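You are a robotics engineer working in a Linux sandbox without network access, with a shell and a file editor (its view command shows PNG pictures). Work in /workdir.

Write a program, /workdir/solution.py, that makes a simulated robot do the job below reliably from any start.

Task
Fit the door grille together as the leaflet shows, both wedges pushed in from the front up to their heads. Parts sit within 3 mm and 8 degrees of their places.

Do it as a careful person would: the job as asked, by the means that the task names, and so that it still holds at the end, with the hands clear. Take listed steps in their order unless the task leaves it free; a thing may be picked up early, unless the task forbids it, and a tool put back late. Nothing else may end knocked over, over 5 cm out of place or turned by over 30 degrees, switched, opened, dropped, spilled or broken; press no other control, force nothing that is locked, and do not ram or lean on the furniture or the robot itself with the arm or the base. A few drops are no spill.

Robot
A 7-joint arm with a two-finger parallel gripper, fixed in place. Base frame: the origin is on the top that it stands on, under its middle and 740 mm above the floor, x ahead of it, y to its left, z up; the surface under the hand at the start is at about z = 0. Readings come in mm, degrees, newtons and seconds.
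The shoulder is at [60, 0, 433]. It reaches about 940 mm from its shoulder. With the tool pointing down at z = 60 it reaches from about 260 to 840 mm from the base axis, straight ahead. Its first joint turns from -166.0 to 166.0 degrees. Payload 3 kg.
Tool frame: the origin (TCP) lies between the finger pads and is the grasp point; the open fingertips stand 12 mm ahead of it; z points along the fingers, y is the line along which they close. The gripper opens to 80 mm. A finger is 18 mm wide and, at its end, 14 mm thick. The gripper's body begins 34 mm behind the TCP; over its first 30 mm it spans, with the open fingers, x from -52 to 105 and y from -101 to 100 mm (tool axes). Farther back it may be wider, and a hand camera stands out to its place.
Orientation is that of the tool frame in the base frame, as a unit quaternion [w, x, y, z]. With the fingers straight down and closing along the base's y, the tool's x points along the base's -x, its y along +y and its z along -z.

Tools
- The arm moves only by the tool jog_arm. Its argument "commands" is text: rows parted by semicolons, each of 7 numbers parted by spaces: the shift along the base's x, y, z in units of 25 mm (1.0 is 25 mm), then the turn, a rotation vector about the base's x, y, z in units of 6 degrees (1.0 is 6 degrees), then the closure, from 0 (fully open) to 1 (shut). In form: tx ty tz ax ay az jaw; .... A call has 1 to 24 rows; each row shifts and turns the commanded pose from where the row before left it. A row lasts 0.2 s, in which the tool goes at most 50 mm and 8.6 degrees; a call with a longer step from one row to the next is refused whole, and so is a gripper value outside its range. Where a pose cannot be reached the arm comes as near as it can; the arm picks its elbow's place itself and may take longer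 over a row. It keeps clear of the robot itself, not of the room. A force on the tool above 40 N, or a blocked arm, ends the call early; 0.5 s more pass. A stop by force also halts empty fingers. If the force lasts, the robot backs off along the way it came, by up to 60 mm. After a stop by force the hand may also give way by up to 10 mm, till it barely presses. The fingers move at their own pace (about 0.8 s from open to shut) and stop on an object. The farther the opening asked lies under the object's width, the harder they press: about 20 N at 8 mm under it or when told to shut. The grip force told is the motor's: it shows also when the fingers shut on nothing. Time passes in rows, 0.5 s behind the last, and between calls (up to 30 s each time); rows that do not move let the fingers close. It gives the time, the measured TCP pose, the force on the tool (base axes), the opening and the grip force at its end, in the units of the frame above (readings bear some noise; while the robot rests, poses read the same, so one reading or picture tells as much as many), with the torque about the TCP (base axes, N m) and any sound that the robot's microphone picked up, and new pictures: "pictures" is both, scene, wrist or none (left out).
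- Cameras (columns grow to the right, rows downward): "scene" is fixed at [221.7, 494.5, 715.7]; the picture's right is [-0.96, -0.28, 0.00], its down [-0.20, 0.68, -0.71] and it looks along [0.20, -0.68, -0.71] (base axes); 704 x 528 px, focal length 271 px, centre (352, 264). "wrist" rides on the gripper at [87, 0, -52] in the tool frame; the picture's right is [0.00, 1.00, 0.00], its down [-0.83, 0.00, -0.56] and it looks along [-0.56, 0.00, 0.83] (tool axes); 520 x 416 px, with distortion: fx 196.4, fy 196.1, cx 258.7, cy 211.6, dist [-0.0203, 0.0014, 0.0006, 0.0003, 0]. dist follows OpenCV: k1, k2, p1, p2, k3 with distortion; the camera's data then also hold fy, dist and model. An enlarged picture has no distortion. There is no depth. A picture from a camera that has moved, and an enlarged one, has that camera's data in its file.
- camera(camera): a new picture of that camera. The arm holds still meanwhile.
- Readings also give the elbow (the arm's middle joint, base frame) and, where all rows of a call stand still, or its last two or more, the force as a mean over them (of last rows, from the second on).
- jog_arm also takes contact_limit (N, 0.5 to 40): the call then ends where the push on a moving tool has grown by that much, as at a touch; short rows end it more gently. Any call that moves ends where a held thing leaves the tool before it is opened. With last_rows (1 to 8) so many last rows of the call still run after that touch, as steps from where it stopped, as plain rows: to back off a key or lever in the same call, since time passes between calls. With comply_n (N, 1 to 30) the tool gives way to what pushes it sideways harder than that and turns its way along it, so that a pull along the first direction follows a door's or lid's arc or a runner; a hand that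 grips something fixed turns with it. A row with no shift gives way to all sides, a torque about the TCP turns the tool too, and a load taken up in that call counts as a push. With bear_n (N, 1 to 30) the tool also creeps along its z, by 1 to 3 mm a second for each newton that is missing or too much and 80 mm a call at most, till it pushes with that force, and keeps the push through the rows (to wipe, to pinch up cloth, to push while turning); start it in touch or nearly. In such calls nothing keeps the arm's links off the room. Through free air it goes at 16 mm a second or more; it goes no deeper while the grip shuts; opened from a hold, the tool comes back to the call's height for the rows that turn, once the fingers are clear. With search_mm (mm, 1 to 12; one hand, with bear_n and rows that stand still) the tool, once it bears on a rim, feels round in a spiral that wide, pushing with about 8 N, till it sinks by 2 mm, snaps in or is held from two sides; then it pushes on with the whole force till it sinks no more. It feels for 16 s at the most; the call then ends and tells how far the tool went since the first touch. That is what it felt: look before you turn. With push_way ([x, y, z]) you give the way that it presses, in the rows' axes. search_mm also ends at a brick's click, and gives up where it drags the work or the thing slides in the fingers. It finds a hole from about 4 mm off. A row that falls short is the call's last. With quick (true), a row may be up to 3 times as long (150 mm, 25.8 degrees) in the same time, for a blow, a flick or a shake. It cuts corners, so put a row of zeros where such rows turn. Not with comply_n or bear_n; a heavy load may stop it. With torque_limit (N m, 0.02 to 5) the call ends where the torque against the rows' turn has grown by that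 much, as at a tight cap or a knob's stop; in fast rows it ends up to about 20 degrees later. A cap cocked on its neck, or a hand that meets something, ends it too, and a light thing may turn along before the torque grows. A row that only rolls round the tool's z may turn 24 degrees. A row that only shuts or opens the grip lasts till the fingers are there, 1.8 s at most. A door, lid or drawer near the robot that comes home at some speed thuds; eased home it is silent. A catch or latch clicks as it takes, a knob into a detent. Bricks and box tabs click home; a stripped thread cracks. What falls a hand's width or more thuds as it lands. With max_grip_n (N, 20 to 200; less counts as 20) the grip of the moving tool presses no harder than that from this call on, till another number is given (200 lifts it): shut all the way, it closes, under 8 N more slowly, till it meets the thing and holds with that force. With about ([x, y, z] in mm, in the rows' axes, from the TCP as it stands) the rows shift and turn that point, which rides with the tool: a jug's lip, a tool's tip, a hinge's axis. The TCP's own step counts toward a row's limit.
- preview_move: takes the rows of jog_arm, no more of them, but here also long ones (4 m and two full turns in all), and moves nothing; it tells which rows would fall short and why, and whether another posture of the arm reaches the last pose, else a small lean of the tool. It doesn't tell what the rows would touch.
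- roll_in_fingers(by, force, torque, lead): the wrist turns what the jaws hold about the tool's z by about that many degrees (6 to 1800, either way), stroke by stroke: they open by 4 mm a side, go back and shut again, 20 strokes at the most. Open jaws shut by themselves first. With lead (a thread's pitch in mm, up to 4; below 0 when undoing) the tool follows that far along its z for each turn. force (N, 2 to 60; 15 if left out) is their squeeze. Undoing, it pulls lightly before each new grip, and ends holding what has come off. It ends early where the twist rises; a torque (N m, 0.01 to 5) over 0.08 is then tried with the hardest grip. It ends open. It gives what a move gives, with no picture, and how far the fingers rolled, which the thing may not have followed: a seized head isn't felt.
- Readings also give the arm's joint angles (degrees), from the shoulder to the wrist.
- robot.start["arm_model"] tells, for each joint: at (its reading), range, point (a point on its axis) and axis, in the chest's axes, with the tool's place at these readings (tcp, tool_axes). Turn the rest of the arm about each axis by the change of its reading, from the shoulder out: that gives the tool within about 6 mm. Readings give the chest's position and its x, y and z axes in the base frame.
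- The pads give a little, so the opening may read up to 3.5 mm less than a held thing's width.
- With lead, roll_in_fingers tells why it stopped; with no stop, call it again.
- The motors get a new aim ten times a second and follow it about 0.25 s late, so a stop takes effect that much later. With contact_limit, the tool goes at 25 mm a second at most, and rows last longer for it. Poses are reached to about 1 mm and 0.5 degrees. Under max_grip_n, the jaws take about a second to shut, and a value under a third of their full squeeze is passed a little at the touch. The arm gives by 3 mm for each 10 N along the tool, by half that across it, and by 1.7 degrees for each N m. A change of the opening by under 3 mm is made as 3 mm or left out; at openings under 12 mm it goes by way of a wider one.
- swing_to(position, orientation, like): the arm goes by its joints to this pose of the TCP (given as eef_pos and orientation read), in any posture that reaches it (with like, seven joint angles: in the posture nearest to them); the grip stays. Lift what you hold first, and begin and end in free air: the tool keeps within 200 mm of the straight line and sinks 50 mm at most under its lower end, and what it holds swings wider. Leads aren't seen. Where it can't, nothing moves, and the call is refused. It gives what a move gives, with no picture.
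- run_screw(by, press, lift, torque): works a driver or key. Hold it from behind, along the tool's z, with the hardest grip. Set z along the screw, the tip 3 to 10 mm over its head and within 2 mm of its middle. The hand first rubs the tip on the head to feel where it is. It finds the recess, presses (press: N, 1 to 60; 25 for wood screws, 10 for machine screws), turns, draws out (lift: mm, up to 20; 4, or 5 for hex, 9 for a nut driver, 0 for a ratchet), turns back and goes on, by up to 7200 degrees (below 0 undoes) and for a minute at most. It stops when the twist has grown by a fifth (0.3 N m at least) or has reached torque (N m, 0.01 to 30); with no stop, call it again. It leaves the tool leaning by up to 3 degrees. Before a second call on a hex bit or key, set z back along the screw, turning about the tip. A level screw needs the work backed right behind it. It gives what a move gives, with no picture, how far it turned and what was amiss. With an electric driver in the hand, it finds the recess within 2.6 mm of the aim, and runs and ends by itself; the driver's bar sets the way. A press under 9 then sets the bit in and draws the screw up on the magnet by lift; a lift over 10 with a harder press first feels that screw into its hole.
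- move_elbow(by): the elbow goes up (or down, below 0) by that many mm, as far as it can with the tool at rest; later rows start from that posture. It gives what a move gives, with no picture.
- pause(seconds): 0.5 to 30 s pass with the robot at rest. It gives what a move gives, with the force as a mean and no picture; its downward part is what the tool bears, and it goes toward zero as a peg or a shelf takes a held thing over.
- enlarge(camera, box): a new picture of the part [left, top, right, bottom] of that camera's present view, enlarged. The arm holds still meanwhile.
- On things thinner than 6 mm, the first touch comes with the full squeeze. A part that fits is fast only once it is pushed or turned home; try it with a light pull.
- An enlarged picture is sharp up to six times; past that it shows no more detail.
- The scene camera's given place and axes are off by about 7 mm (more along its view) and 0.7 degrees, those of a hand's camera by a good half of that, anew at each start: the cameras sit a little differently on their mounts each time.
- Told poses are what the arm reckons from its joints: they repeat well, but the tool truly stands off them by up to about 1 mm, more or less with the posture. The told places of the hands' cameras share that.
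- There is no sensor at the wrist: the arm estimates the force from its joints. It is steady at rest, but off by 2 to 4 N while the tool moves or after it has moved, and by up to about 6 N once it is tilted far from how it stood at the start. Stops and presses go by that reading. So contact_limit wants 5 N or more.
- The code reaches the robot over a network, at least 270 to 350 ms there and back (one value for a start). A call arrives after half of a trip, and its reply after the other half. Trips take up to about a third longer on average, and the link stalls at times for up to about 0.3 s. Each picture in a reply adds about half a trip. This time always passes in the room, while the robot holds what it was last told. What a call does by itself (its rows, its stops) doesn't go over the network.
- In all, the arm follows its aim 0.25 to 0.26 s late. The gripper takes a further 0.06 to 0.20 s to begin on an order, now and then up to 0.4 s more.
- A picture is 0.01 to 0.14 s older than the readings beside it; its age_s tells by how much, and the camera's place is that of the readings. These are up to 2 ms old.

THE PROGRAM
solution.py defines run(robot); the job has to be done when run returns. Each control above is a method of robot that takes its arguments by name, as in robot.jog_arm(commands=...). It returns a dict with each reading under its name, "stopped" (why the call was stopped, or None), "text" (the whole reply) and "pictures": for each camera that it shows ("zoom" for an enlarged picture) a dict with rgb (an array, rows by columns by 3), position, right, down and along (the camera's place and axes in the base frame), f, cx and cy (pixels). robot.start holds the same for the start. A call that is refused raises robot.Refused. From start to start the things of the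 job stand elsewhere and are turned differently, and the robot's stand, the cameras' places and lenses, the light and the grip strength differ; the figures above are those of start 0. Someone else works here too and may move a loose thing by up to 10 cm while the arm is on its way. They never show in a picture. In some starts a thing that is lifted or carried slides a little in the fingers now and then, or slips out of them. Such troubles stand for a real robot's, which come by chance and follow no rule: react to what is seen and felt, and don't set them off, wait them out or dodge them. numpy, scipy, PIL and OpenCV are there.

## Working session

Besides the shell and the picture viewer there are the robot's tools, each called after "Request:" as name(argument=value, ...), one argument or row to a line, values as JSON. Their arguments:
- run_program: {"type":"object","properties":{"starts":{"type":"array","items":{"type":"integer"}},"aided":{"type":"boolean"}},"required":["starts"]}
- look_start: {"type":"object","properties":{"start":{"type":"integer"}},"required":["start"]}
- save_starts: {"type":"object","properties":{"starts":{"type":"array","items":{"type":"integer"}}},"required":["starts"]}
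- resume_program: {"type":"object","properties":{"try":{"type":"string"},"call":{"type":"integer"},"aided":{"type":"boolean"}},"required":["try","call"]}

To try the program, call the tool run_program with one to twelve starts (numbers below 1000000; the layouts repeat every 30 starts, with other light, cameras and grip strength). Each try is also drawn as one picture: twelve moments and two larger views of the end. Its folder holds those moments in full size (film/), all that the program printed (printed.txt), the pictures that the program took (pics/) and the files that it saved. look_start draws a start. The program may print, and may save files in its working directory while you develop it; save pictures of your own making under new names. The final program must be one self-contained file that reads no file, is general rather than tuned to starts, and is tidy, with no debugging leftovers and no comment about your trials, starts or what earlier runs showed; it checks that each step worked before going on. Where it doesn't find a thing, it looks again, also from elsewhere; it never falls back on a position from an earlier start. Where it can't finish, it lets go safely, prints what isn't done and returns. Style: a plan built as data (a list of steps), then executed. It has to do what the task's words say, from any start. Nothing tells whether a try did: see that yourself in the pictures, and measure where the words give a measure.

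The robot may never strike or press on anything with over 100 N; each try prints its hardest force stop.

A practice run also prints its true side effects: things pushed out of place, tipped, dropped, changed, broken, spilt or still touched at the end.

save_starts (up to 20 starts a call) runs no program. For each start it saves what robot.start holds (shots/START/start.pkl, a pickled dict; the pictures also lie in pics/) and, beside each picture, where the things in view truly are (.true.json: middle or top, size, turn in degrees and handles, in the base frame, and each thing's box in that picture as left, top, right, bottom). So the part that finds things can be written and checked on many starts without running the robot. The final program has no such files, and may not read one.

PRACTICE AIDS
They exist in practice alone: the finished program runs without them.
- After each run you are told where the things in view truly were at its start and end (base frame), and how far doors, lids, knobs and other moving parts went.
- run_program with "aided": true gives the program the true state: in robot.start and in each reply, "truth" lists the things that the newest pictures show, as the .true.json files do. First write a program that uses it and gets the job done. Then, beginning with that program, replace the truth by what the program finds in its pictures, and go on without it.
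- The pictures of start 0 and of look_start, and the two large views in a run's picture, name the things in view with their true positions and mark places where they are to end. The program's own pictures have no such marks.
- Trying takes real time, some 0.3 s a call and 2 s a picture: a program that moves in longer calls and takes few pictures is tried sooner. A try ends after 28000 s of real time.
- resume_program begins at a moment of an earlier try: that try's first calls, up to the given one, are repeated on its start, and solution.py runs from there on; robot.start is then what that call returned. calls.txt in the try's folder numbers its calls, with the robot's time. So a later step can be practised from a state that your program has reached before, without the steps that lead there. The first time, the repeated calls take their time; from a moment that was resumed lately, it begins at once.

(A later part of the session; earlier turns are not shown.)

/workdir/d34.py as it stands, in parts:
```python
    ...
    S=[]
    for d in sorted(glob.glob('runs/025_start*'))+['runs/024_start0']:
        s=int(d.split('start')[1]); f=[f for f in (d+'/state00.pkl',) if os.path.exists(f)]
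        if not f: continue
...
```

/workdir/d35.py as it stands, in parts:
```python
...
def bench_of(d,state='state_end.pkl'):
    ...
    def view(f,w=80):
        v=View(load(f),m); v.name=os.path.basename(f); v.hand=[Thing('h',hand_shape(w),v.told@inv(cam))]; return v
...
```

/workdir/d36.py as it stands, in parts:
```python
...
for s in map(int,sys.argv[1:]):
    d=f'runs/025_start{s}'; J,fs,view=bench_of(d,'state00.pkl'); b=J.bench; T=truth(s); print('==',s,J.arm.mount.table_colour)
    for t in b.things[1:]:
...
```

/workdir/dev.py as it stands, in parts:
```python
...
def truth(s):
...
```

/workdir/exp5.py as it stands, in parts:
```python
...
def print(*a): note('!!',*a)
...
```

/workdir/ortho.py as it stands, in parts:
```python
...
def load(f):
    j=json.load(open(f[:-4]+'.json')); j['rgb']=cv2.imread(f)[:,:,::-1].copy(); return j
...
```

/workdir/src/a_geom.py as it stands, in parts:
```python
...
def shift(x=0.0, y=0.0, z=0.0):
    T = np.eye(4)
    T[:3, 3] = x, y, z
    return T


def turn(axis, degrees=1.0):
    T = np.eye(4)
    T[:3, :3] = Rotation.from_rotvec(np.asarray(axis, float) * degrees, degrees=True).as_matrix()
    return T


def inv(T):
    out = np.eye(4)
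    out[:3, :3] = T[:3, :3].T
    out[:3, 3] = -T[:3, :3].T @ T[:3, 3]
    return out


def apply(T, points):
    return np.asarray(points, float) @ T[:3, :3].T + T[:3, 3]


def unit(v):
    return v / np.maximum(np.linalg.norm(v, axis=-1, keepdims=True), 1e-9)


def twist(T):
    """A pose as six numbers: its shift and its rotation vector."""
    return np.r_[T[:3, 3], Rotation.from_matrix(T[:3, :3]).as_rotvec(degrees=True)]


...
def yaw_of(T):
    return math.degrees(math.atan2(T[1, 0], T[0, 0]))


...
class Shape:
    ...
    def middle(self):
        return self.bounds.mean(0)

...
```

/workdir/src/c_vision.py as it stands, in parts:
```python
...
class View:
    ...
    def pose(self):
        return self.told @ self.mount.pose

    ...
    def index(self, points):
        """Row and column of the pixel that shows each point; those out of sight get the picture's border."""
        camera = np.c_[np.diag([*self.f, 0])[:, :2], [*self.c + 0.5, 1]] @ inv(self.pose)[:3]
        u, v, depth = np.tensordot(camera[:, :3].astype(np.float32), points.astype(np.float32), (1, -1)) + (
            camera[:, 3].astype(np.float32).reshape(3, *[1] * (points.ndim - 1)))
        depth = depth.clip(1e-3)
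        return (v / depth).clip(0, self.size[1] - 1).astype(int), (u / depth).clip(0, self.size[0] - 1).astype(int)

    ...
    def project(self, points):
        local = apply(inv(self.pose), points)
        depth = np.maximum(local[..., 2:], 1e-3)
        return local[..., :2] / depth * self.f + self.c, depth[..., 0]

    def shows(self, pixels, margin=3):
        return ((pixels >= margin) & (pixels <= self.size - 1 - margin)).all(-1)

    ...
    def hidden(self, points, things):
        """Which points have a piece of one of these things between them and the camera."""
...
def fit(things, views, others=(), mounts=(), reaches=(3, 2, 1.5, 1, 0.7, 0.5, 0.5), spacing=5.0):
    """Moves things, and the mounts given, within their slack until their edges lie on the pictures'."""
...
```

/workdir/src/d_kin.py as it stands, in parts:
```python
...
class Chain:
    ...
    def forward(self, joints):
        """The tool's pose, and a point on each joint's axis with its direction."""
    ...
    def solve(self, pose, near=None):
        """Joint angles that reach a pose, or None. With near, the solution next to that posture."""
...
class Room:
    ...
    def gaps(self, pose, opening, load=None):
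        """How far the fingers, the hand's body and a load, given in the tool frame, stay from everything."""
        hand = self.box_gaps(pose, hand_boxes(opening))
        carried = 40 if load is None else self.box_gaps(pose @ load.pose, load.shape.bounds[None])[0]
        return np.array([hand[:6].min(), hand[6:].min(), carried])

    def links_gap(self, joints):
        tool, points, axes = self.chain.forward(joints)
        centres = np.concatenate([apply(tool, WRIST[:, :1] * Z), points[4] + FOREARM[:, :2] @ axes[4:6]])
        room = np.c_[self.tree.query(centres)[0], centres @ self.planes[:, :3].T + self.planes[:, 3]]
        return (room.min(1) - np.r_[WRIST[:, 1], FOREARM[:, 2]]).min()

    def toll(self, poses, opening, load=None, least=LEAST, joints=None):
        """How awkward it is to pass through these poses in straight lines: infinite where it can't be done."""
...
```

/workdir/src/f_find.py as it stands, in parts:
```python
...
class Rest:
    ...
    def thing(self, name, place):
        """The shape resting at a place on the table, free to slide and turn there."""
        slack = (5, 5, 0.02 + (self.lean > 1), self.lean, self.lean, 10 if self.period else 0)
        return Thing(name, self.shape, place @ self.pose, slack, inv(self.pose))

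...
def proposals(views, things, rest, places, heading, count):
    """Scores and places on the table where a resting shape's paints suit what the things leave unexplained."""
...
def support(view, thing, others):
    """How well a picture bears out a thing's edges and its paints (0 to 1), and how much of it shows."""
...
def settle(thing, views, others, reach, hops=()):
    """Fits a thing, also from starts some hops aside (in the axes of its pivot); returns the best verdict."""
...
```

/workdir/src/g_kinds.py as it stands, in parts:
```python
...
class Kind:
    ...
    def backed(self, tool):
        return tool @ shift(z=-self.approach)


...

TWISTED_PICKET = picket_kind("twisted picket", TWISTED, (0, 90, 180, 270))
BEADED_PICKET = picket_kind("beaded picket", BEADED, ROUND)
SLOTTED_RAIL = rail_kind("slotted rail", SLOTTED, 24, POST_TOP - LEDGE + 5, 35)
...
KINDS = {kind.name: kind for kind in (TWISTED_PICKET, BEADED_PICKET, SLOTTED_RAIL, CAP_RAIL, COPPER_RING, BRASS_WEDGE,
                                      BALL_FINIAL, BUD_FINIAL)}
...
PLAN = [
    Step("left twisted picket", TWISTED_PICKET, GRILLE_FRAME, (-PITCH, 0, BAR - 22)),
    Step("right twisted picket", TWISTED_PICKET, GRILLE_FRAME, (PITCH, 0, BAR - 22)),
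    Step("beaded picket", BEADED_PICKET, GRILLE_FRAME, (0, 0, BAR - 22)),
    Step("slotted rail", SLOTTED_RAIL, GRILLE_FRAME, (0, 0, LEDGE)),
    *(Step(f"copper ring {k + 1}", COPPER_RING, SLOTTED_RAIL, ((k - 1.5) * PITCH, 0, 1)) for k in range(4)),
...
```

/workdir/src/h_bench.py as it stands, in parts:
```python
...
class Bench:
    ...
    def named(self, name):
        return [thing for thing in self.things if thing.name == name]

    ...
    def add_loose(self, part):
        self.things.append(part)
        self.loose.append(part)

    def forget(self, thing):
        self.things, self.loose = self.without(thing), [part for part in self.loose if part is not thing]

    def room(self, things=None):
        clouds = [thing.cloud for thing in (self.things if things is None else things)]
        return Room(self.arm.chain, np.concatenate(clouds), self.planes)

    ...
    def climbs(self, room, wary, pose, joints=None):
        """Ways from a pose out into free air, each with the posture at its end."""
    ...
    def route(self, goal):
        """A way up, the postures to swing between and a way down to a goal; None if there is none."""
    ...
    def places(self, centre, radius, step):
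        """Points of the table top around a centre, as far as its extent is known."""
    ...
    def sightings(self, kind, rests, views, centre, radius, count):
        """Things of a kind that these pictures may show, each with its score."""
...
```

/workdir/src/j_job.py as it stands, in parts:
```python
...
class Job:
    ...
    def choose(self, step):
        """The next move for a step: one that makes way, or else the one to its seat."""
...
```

View /workdir/pics/t11.png

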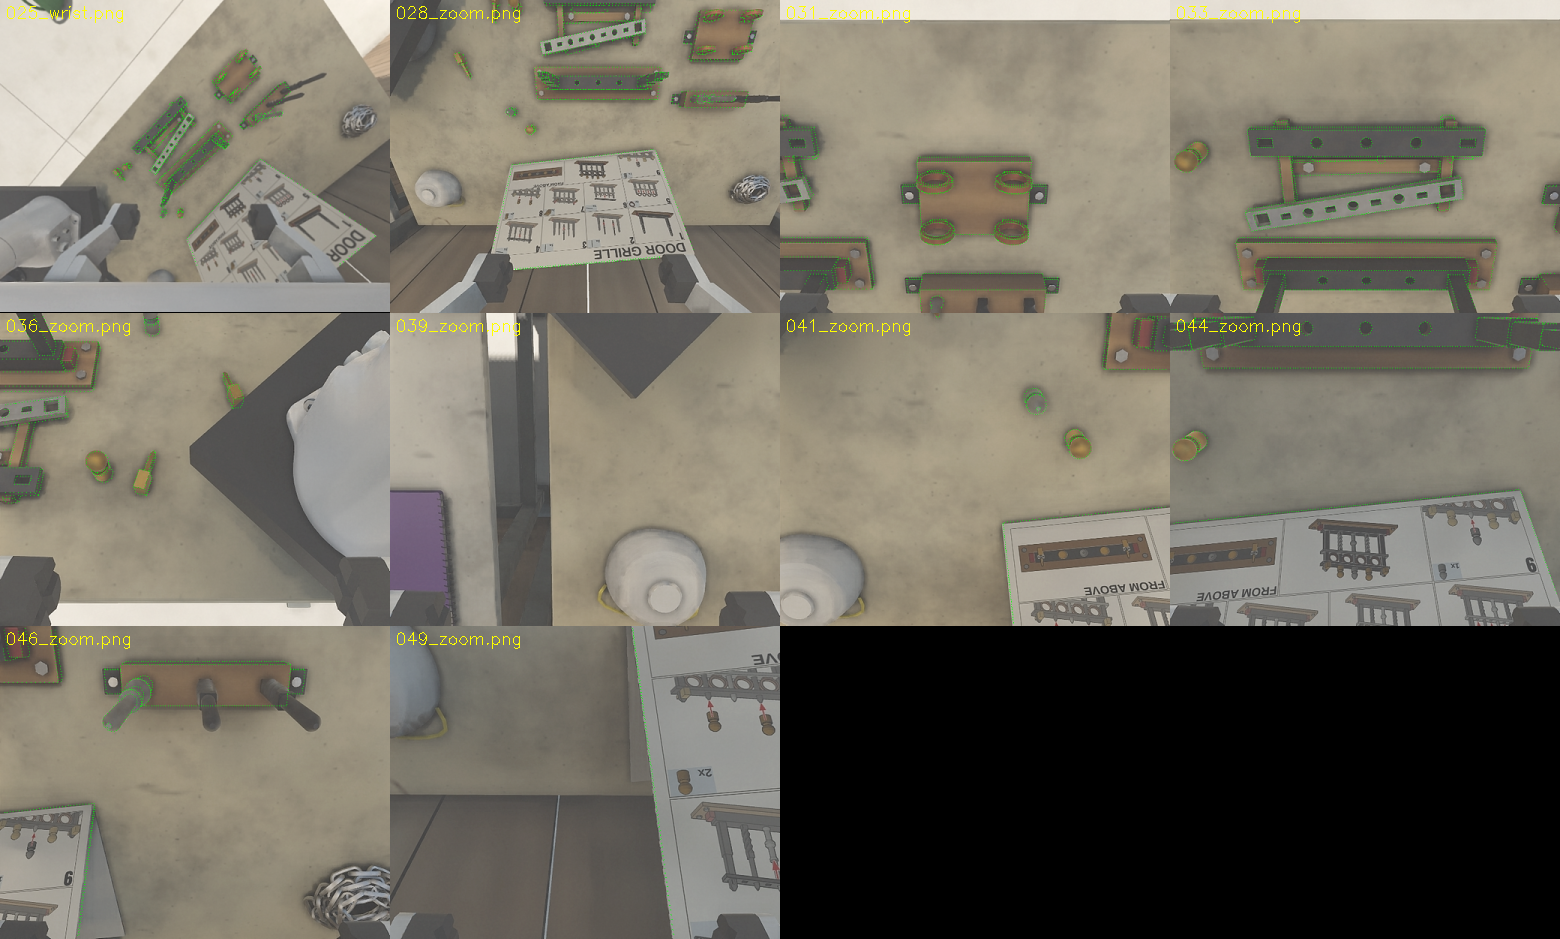

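```bash
cd /workdir && export OMP_NUM_THREADS=1 OPENBLAS_NUM_THREADS=1 && cat > d37.py <<'EOF'
from d35 import *
rows={}
for d in sorted(glob.glob('runs/025_start*'))+['runs/024_start0']:
    if not os.path.exists(d+'/state00.pkl'): continue
    s=int(d.split('start')[1]); J,fs,view=bench_of(d,'state00.pkl'); b=J.bench; T=truth(s); n=pickle.load(open(d+'/state00.pkl','rb'))['n']
    D=b.base@inv(T[0].pose); D[2]=0,0,1,0
    for t in T: t.pose=D@t.pose
    vs=[view(f) for f in fs[:24]]; vs=[v for v in vs if v.f[0]<800][1:14]
    for t in T:
        if t.name in ('twisted picket','beaded picket'): t.slack=(1,1,.02,.3,.3,3); fit([t],vs,[o for o in T if o is not t])
    for v in vs:
        c=v.colours-v.mount.table_colour; tb=(np.abs(c)<(0.4,0.025,0.035)).all(2)
        if tb.mean()>.1: c[...,0]-=np.median(c[tb,0])
        for t in T[4:]:
            if t.name=='leaflet': continue
            sk=t.shape.skin; P=apply(t.pose,sk[:,0]); ok=((unit(v.pose[:3,3]-P)*(sk[:,1]@t.pose[:3,:3].T)).sum(1)>.3)&v.shows(v.project(P)[0]); P=P[ok]; P=P[~v.hidden(P,T)]
            if len(P)>25: rows.setdefault(t.name,[]).append((s,*np.median(c[v.index(P)],0),*support(v,t,[o for o in T if o is not t])))
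pickle.dump(rows,open('colrows.pkl','wb'))
for k,r in rows.items():
    r=np.array(r); print(k,len(r),'pct 5/25/50/75/95'); print(np.percentile(r[:,1:6],[5,25,50,75,95],axis=0).T)
r=np.array(rows['twisted picket'])
for s in np.unique(r[:,0]): print(int(s),np.median(r[r[:,0]==s,1:],0))
EOF
python d37.py
```

```text
beaded picket 59 pct 5/25/50/75/95
[[-0.51 -0.42 -0.36 -0.32 -0.31]
 [-0.02 -0.01 -0.    0.01  0.02]
 [ 0.05  0.07  0.07  0.09  0.1 ]
 [ 0.3   0.44  0.54  0.61  0.68]
 [ 0.53  0.61  0.73  0.82  0.89]]
bud finial 68 pct 5/25/50/75/95
[[-0.43 -0.38 -0.36 -0.33 -0.27]
 [-0.04 -0.03 -0.02 -0.02 -0.01]
 [ 0.05  0.07  0.08  0.09  0.1 ]
 [ 0.27  0.39  0.53  0.65  0.77]
 [ 0.68  0.77  0.83  0.87  0.9 ]]
ball finial 157 pct 5/25/50/75/95
[[-0.49 -0.44 -0.4  -0.36 -0.29]
 [ 0.09  0.11  0.12  0.14  0.15]
 [-0.28 -0.22 -0.18 -0.15 -0.11]
 [ 0.3   0.5   0.62  0.71  0.78]
 [ 0.38  0.55  0.65  0.72  0.82]]
copper ring 171 pct 5/25/50/75/95
[[-0.62 -0.52 -0.39 -0.34 -0.28]
 [ 0.2   0.25  0.28  0.3   0.33]
 [-0.08 -0.05 -0.03 -0.02  0.02]
 [ 0.28  0.4   0.5   0.57  0.67]
 [ 0.68  0.81  0.86  0.89  0.92]]
slotted rail 101 pct 5/25/50/75/95
[[-0.42 -0.36 -0.17  0.03  0.09]
 [-0.06 -0.04 -0.03 -0.03 -0.02]
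 [ 0.09  0.1   0.11  0.13  0.14]
 [ 0.3   0.56  0.66  0.76  0.86]
 [ 0.81  0.89  0.92  0.94  0.95]]
cap rail 85 pct 5/25/50/75/95
[[-0.68 -0.59 -0.52 -0.48 -0.44]
 [-0.05 -0.04 -0.03 -0.03 -0.02]
 [ 0.12  0.14  0.14  0.15  0.16]
 [ 0.21  0.37  0.55  0.66  0.76]
 [ 0.93  0.95  0.95  0.96  0.96]]
brass wedge 106 pct 5/25/50/75/95
[[-0.53 -0.46 -0.38 -0.2  -0.08]
 [ 0.1   0.12  0.13  0.15  0.16]
 [-0.36 -0.27 -0.21 -0.17 -0.1 ]
 [ 0.21  0.34  0.52  0.61  0.75]
 [ 0.41  0.62  0.73  0.8   0.88]]
twisted picket 58 pct 5/25/50/75/95
[[-0.82 -0.69 -0.64 -0.59 -0.45]
 [-0.04 -0.03 -0.01 -0.01  0.  ]
 [ 0.06  0.09  0.1   0.12  0.14]
 [ 0.    0.33  0.58  0.68  0.79]
 [ 0.    0.66  0.76  0.82  0.9 ]]
0 [-0.62 -0.04  0.13  0.61  0.84  0.61]
1 [-0.71  0.    0.09  0.36  0.65  0.54]
2 [-0.62 -0.02  0.1   0.43  0.75  0.57]
3 [-0.64 -0.01  0.1   0.48  0.68  0.69]
4 [-0.63 -0.01  0.11  0.59  0.77  0.64]
6 [-0.65 -0.03  0.11  0.31  0.74  0.53]
7 [-0.65 -0.01  0.11  0.64  0.76  0.92]
9 [-0.63  0.    0.08  0.67  0.65  0.93]
11 [-0.63 -0.03  0.11  0.69  0.81  0.92]
12 [-0.77 -0.01  0.12  0.38  0.76  0.08]
13 [-0.69 -0.01  0.1   0.55  0.69  0.88]
```

```bash
cd /workdir && export OMP_NUM_THREADS=1 OPENBLAS_NUM_THREADS=1 && cat > d38.py <<'EOF'
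from d35 import *
for s,kind,last in ((11,TWISTED_PICKET,50),(12,TWISTED_PICKET,50),(3,BEADED_PICKET,50)):
    d=f'runs/025_start{s}'; J,fs,view=bench_of(d,'state00.pkl'); b=J.bench; T=truth(s)
    vs=[view(f) for f in fs if 2<int(os.path.basename(f)[:3])<last]; vs=[v for v in vs if v.f[0]<800]; del vs[4:6]
    print('==',s,[v.name[:3] for v in vs]); b.things=[t for t in b.things if t.name in('stand','frame','leaflet')]
    rest=kind.rests[0]; tr=[t for t in T if t.name==kind.name]
    pr=proposals(vs,b.things,rest,b.places(b.base[:3,3],700,rest.step),yaw_of(b.base),14)
    print([(round(float(p),2),int(min(np.linalg.norm(pl[:2,3]-t.middle[:2]) for t in tr))) for p,pl in pr])
    print([(round(float(sc),2),int(min(np.linalg.norm(th.middle-t.middle) for t in tr))) for sc,th in b.sightings(kind,[rest],vs,b.base[:3,3],700,len(tr))])
    for t in tr:
        th=rest.thing('x',shift(*t.middle[:2])@turn(Z,yaw_of(b.base))); print(settle(th,vs,b.things,3),th.middle-t.middle,[np.round(support(v,th,b.things),2) for v in vs if support(v,th,b.things)[2]>0], [(round(float(p),2),pl[:2,3]-t.middle[:2]) for p,pl in proposals(vs,b.things,rest,b.places(t.middle,10,rest.step),yaw_of(b.base),2)])
EOF
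python d38.py
```

```text
== 11 ['005', '010', '014', '019', '031', '033', '036', '039', '041', '044', '046', '049']
[(0.71, 755), (0.71, 766), (0.7, 781), (0.7, 771), (0.69, 658), (0.69, 747), (0.69, 676), (0.68, 667), (0.67, 735), (0.67, 719), (0.67, 643), (0.67, 693), (0.66, 2), (0.66, 684)]
[(0.11, 772), (0.12, 778)]
0.5359980990469635 [ 0.49 -1.27 -0.  ] [array([0.51, 0.42, 0.16]), array([0.63, 0.86, 1.  ])] [(0.6, array([ 0. , -2.5])), (0.41, array([-2.5,  7.5]))]
0.5993185660079977 [ 0.71 -0.72 -0.  ] [array([0.17, 0.8 , 0.29]), array([0.43, 0.41, 0.16]), array([0.72, 0.9 , 1.  ])] [(0.67, array([ 0. , -2.5])), (0.34, array([2.5, 7.5]))]
== 12 ['005', '009', '014', '020', '031', '034', '036', '039', '042', '045', '047']
[(0.73, 886), (0.7, 882), (0.68, 878), (0.65, 875), (0.62, 871), (0.61, 399), (0.59, 348), (0.58, 875), (0.57, 718), (0.55, 338), (0.54, 336), (0.54, 865), (0.52, 409), (0.52, 712)]
[(0.23, 874), (0.2, 888), (0.18, 871), (0.11, 871)]
0.2017201997702783 [-0.62  0.13 -0.  ] [array([0.35, 0.58, 0.35]), array([0.52, 0.37, 0.17])] []
0.0 [-0.55 -0.5  -0.  ] [array([0.39, 0.66, 0.12]), array([0.51, 0.37, 0.17])] []
== 3 ['005', '010', '014', '019', '031', '033', '036', '038', '041', '043', '046', '047']
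[(0.69, 713), (0.67, 695), (0.66, 686), (0.66, 722), (0.65, 1), (0.63, 703), (0.63, 676), (0.62, 114), (0.61, 56), (0.59, 666), (0.58, 712), (0.56, 731), (0.56, 688), (0.56, 678)]
[(0.32, 1), (0.12, 723), (0.11, 712)]
0.4099572398170331 [-0.67 -1.46 -0.  ] [array([0.35, 0.46, 0.58]), array([0.28, 0.36, 0.22]), array([0.61, 0.83, 1.  ])] [(0.64, array([-2.5,  0. ])), (0.45, array([ 5. , -7.5]))]
```

View /workdir/pics/t12.png

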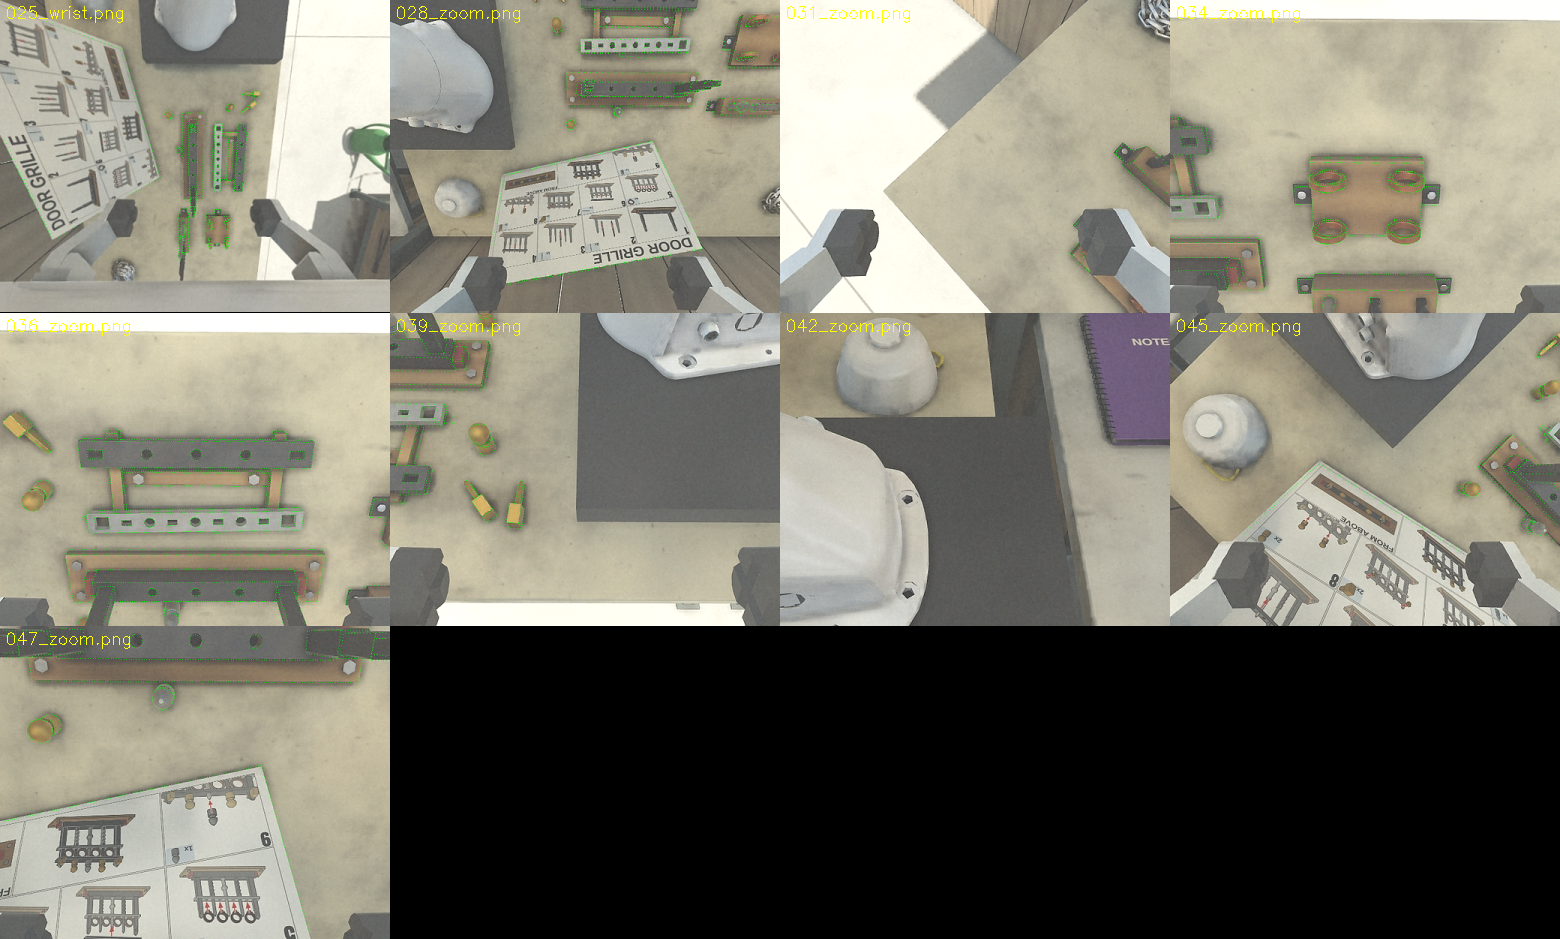

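```bash
cd /workdir && export OMP_NUM_THREADS=1 OPENBLAS_NUM_THREADS=1 && cat p1.py; cat > d39.py <<'EOF'
from d35 import *
J,fs,view=bench_of('runs/025_start4','state00.pkl'); b,a=J.bench,J.arm
t=time.time(); m=J.choose(PLAN[0]); print(m.place[:2,3],time.time()-t)
k=KINDS[m.part.name]; b.forget(m.part); b.add_loose(k.laid.thing(k.name,m.place)); tool=k.backed(m.goal@m.grip.pose)
v=[view(f) for f in fs[-1:]][0]; real=v.told@inv(a.camera); print(twist(tool),twist(real))
a.aim=a.pose=real; a.joints=a.chain.solve(real); a.opening=a.width=26; print(a.joints,a.chain.low,a.chain.high)
m=J.choose(PLAN[0]); goal=TWISTED_PICKET.backed(m.part.pose@m.grip.pose); room=b.room(); wary=b.room([*b.things,b.body])
print('goal toll',room.toll([goal],26))
for nm,p,j in (('up',real,a.joints),('down',goal,None)):
    for w,j in islice(b.climbs(room,wary,p,j),30): print(nm,len(w),w[-1][:3,3].round(),j.round())
print(b.route(goal))
EOF
python d39.py
```

```text
# offline planning with the true layouts
from dev import *
class FakeRobot: pass
NR=[]
def job_of(s):
    r=FakeRobot(); r.start=pickle.load(open(f'shots/{s%30}/start.pkl','rb')); J=Job(r); G=truth(s); b=J.bench
    b.things+=G; b.base=G[0].pose; b.loose=[g for g in G if g.name in KINDS]; back=b.base[:3,1]; L=[g for g in G if g.name=='leaflet'][0]
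    if (L.middle-G[0].middle)@back<0: print('FLIP')
    b.planes=[(0,0,1,0),np.r_[-back,(L.corners@back).max()+20]]
    loc=apply(inv(b.base),b.cells); b.bare=(abs(loc[:,0])<420)&(loc[:,1]>-270)&(loc[:,1]<250)&(cKDTree(b.room().cloud*(1,1,0)).query(b.cells)[0]>8)
    return J
def gname(m):
    g=m.grip; return f'c{m.cost:.1f}/t{angle(g.pose[:3,2],-Z):.0f}'+('M' if g.makeshift else '')
def near_misses(c,pose,n=int(os.environ.get("WHY",1))):
    rows=[]
    for g in c.kind.grips:
        tool=pose@g.pose; way=[shift(z=c.kind.rise)@tool,tool,c.kind.backed(tool)]
        gaps=np.min([c.room.gaps(p,g.opening) for p in way],0)[:2]; m=(gaps-Room.LEAST[:2]).min()
        if m>-25:
            q=[c.room.chain.solve(p) for p in way]; ok=[x is not None for x in q]; l=min([c.room.links_gap(x) for x in q if x is not None] or [0])
            w=int(np.argmin([c.room.gaps(p,g.opening)[:2].min() for p in way])); bx=int(np.argmin(c.room.box_gaps(way[w],hand_boxes(g.opening))-np.r_[[0.5]*6,[1.5]*7]))
            rows.append((min(m,l)-6*ok.count(False),f'    {"M" if g.makeshift else "d"} z{tool[:3,2].round(2)} x{tool[:3,0].round(1)} gaps{gaps.round(1)} box{bx}@{w} ik{"".join(str(int(k)) for k in ok)} link{l:.0f} toll{c.at_rest(pose,g):.1f}'))
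    for r in sorted(rows,key=lambda r:-r[0])[:n]: print(r[1])
def diagnose(J,step):
    if not os.environ.get('WHY'): return
    b=J.bench
    for p in b.loose:
        if p.name==step.kind.name:
            print('  ',p.name,p.middle.round(),round(yaw_of(p.pose)),'local',apply(inv(b.base),p.middle).round(),'others',[(o.name[:4],o.middle[:2].round()) for o in b.loose if o is not p and np.linalg.norm(o.middle-p.middle)<170]); near_misses(J.chooser(p),p.pose)
def simulate(J,routes=True):
    b=J.bench; arm=J.arm; o=[]
    def go(pose):
        if routes:
            r=b.route(pose)
            if r is None: o.append('NOROUTE '+step.what[:9]+('+' if b.held else '-')); NR.append((arm.aim,arm.joints,pose,arm.span,b.held and (b.held.name,b.held.pose),[(t.name,t.pose) for t in b.things],b.planes))
        arm.aim=pose; arm.joints=arm.chain.solve(pose)
    for step in PLAN:
        for _ in range(7):
            try: m=J.choose(step); direct=m.place is None
            except Setback as e: o.append(f'FAIL {step.what}: {e}'); diagnose(J,step); return o
            k=KINDS[m.part.name]; tool=m.part.pose@m.grip.pose
            go(k.backed(tool)); arm.opening=arm.width=m.grip.width; arm.aim=shift(z=k.rise)@tool; arm.joints=arm.chain.solve(arm.aim)
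            b.forget(m.part); b.held=Thing(k.name,k.shape,inv(m.grip.pose))
            go(m.goal@shift(*(k.entries[0] if direct else Z*k.rise))@m.grip.pose); b.held=None; arm.opening=m.grip.opening
            arm.aim=k.backed(m.goal@shift(z=k.drop*direct)@m.grip.pose); arm.joints=arm.chain.solve(arm.aim)
            t=Thing(k.name,k.shape,m.goal if direct else m.place@k.laid.pose); b.things.append(t)
            if m.cost>7+5*(k is COPPER_RING) or not direct: o.append(('' if direct else 'STAGE ')+k.name[:5]+' '+gname(m))
            if direct: J.fitted[step]=t; break
            b.loose.append(t)
        else: o.append('LOOP'); return o
    return o
if __name__=='__main__':
    for s in map(int,sys.argv[1:]):
        t0=time.time(); o=simulate(job_of(s),not os.environ.get('WHY')); print(s,'%.0fs'%(time.time()-t0),'; '.join(o),flush=True)
        if NR: pickle.dump(NR,open(f'nr{s}.pkl','wb')); NR.clear()
[ 109.9  -335.51] 5.668140888214111
[ 109.94 -335.45   68.35  -23.73 -178.4     0.09] [ 110.12 -335.42   73.65   23.31  178.14   -0.44]
[-82.22  28.36   0.39 159.84  -0.49  -8.55 -66.48] [-156.  -94. -156.   40. -156.  -25. -199.] [156.  94. 156. 172. 156. 171. 109.]
goal toll 0.0
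up 1 [ 110. -335.   74.] [-82.  28.   0. 160.  -0.  -9. -66.]
up 2 [ 110. -335.  119.] [-83.  17.   1. 164.  -0.  -1. -67.]
up 3 [ 110. -335.  164.] [-82.   6.   0. 166.   2.   8. -68.]
up 4 [ 110. -335.  189.] [-82.   1.   0. 161.   1.  28. -67.]
up 5 [ 110. -335.  234.] [-82.  -8.  -0. 161.   0.  37. -67.]
up 6 [ 110. -335.  279.] [-82. -16.  -0. 160.   0.  46. -67.]
up 7 [ 110. -335.  324.] [-82. -22.  -0. 157.   0.  54. -67.]
up 8 [ 110. -335.  369.] [-82. -27.  -0. 154.   0.  63. -67.]
up 9 [ 110. -335.  414.] [-82. -30.  -0. 150.   0.  70. -67.]
up 10 [ 110. -335.  459.] [-82. -33.  -0. 144.   0.  78. -67.]
up 10 [ 110. -335.  439.] [-85. -31.  -1. 147.   9.  75. -75.]
up 10 [ 110. -335.  439.] [-78. -31.   1. 147.  -9.  75. -58.]
up 10 [ 110. -335.  439.] [-81. -32.   0. 147.  -1.  75. -75.]
up 10 [ 110. -335.  439.] [-82. -32.  -0. 147.   2.  74. -58.]
up 10 [ 105. -304.  445.] [-82. -38.  -0. 150.   0.  78. -67.]
up 11 [  80. -340.  459.] [-86. -32.   0. 144.  -1.  78. -71.]
up 11 [ 140. -331.  459.] [-77. -32.  -0. 144.   1.  78. -62.]
up 10 [ 110. -335.  439.] [-82. -25.  -0. 140.   0.  84. -67.]
up 11 [ 106. -306.  439.] [-82. -30.  -0. 145.   0.  85. -67.]
up 11 [  80. -340.  439.] [-90. -30.  -1. 146.   8.  76. -79.]
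up 11 [ 110. -335.  464.] [-83. -33.  -0. 144.   3.  78. -49.]
up 11 [ 110. -335.  464.] [-79. -33.   1. 144.  -7.  79. -50.]
up 11 [ 110. -335.  464.] [-80. -33.   0. 144.  -3.  78. -84.]
up 11 [ 110. -335.  464.] [-78. -31.   1. 143.  -7.  80. -50.]
up 11 [ 110. -335.  464.] [-77. -33.   1. 145. -10.  78. -68.]
up 11 [ 110. -335.  464.] [-74. -31.   2. 143. -17.  81. -51.]
up 11 [ 110. -335.  464.] [-86. -33.  -1. 145.  10.  78. -66.]
up 11 [ 110. -335.  464.] [-85. -31.  -1. 143.   7.  81. -83.]
up 11 [ 110. -335.  464.] [-89. -31.  -2. 143.  17.  81. -82.]
up 11 [ 140. -331.  439.] [-73. -31.   1. 146.  -8.  76. -54.]
down 1 [ 760. -190.  222.] [-15.  45.   0.  82.   0.  52.  30.]
down 2 [ 760. -190.  267.] [-15.  41.   0.  82.   0.  57.  30.]
down 3 [ 760. -190.  312.] [-15.  38.   0.  80.   0.  61.  30.]
down 4 [ 760. -190.  357.] [-15.  36.   0.  78.   0.  66.  30.]
down 5 [ 760. -190.  402.] [-15.  34.   0.  74.   0.  72.  30.]
down 6 [ 760. -190.  447.] [-15.  34.   0.  68.   0.  78.  30.]
down 6 [ 729. -182.  433.] [-15.  26.   0.  81.   0.  72.  30.]
down 6 [ 791. -199.  433.] [-15.  44.   0.  53.   0.  83.  30.]
down 7 [ 752. -219.  447.] [-18.  34.   0.  68.   0.  78.  28.]
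down 7 [ 768. -162.  447.] [-13.  34.   0.  68.   0.  78.  32.]
down 7 [ 791. -199.  458.] [-15.  45.  -0.  47.   0.  88.  40.]
down 7 [ 791. -199.  458.] [-15.  45.   0.  47.   0.  88.  20.]
down 7 [ 791. -199.  458.] [-15.  33.   0.  70.   0.  67.  30.]
down 7 [ 791. -199.  458.] [-12.  45.  -2.  47.  -9.  88.  33.]
down 7 [ 791. -199.  458.] [-19.  45.   2.  47.   9.  88.  27.]
down 7 [ 729. -182.  458.] [-15.  26.  -0.  78.   0.  75.  40.]
down 7 [ 729. -182.  458.] [-15.  26.   0.  78.   0.  75.  20.]
down 7 [ 729. -182.  458.] [-15.  19.   0.  91.   0.  59.  30.]
down 7 [ 729. -182.  458.] [-15.  36.   0.  61.   0.  93.  30.]
down 7 [ 729. -182.  458.] [-12.  26.  -1.  78. -10.  76.  35.]
down 7 [ 729. -182.  458.] [-19.  26.   1.  78.  10.  76.  25.]
down 6 [ 760. -190.  427.] [-15.  34.  -0.  71.   0.  75.  40.]
down 7 [ 760. -190.  452.] [-15.  34.  -0.  67.   0.  79.  50.]
down 7 [ 760. -190.  452.] [-15.  26.   0.  82.   0.  62.  40.]
down 7 [ 760. -190.  452.] [-12.  34.  -1.  67.  -9.  79.  44.]
down 7 [ 760. -190.  452.] [-19.  34.   1.  67.   9.  79.  36.]
down 6 [ 760. -190.  427.] [-15.  34.   0.  71.   0.  75.  20.]
down 7 [ 760. -190.  452.] [-15.  34.   0.  67.   0.  79.  10.]
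down 7 [ 760. -190.  452.] [-15.  26.   0.  82.   0.  62.  20.]
down 7 [ 760. -190.  452.] [-12.  34.  -1.  67.  -9.  79.  24.]
None
```

```bash
cd /workdir && export OMP_NUM_THREADS=1 OPENBLAS_NUM_THREADS=1 && sed -i '/^for nm,p,j/,$d' d39.py && cat >> d39.py <<'EOF'
U=list(b.climbs(room,wary,real,a.joints)); Dn=list(b.climbs(room,wary,goal)); print(b.planes,b.named('leaflet')[0].middle)
for first,last in ((U[9][1],Dn[5][1]),(U[5][1],Dn[2][1])):
    for q in np.linspace(first,last,9): p=a.chain.forward(q)[0]; print(q.round(),p[:3,3].round(),wary.gaps(p,26),round(wary.links_gap(q)))
EOF
python d39.py
```

```text
[ 109.9  -335.51] 6.204096794128418
[ 109.94 -335.45   68.35  -23.73 -178.4     0.09] [ 110.12 -335.42   73.65   23.31  178.14   -0.44]
[-82.22  28.36   0.39 159.84  -0.49  -8.55 -66.48] [-156.  -94. -156.   40. -156.  -25. -199.] [156.  94. 156. 172. 156. 171. 109.]
goal toll 0.0
[(0, 0, 1, np.float64(1.3340272947381338)), array([  0.  ,   1.  ,  -0.  , 497.34])] [ 508.94 -364.16  131.17]
[-82. -33.  -0. 144.   0.  78. -67.] [ 110. -335.  459.] [40. 40. 40.] 67
[-73. -24.  -0. 135.   0.  78. -55.] [ 173. -374.  480.] [40.    4.42 40.  ] 37
[-65. -16.  -0. 125.   0.  78. -43.] [ 248. -402.  494.] [ 40.   -19.83  40.  ] 15
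[-57.  -8.  -0. 116.   0.  78. -31.] [ 333. -415.  502.] [ 40.  -28.7  40. ] 8
[-48.   1.  -0. 106.   0.  78. -18.] [ 424. -410.  503.] [ 40.   -19.78  40.  ] 19
[-40.   9.  -0.  97.   0.  78.  -6.] [ 517. -385.  498.] [40.    9.18 40.  ] 49
[-32.  17.  -0.  87.   0.  78.   6.] [ 608. -340.  486.] [40. 40. 40.] 99
[-24.  25.   0.  77.   0.  78.  18.] [ 690. -274.  469.] [40. 40. 40.] 167
[-15.  34.   0.  68.   0.  78.  30.] [ 760. -190.  447.] [40. 40. 40.] 213
[-82. -16.  -0. 160.   0.  46. -67.] [ 110. -335.  279.] [40. 40. 40.] 21
[-73.  -9.  -0. 150.   0.  48. -55.] [ 174. -379.  295.] [40.  -0.5 40. ] 32
[-65.  -2.  -0. 140.   0.  50. -43.] [ 251. -409.  307.] [ 39.67 -27.02  40.  ] 8
[-57.   5.  -0. 130.   0.  51. -31.] [ 338. -422.  316.] [ 33.3  -36.06  40.  ] 1
[-48.  11.  -0. 120.   0.  53. -18.] [ 430. -416.  322.] [ 40.   -25.93  40.  ] 13
[-40.  18.  -0. 110.   0.  55.  -6.] [ 522. -389.  324.] [40.    4.92 40.  ] 45
[-32.  25.  -0. 100.   0.  57.   6.] [ 612. -342.  322.] [40. 40. 40.] 96
[-24.  32.   0.  90.   0.  59.  18.] [ 692. -275.  318.] [40. 40. 40.] 166
[-15.  38.   0.  80.   0.  61.  30.] [ 760. -190.  312.] [40. 40. 40.] 204
```

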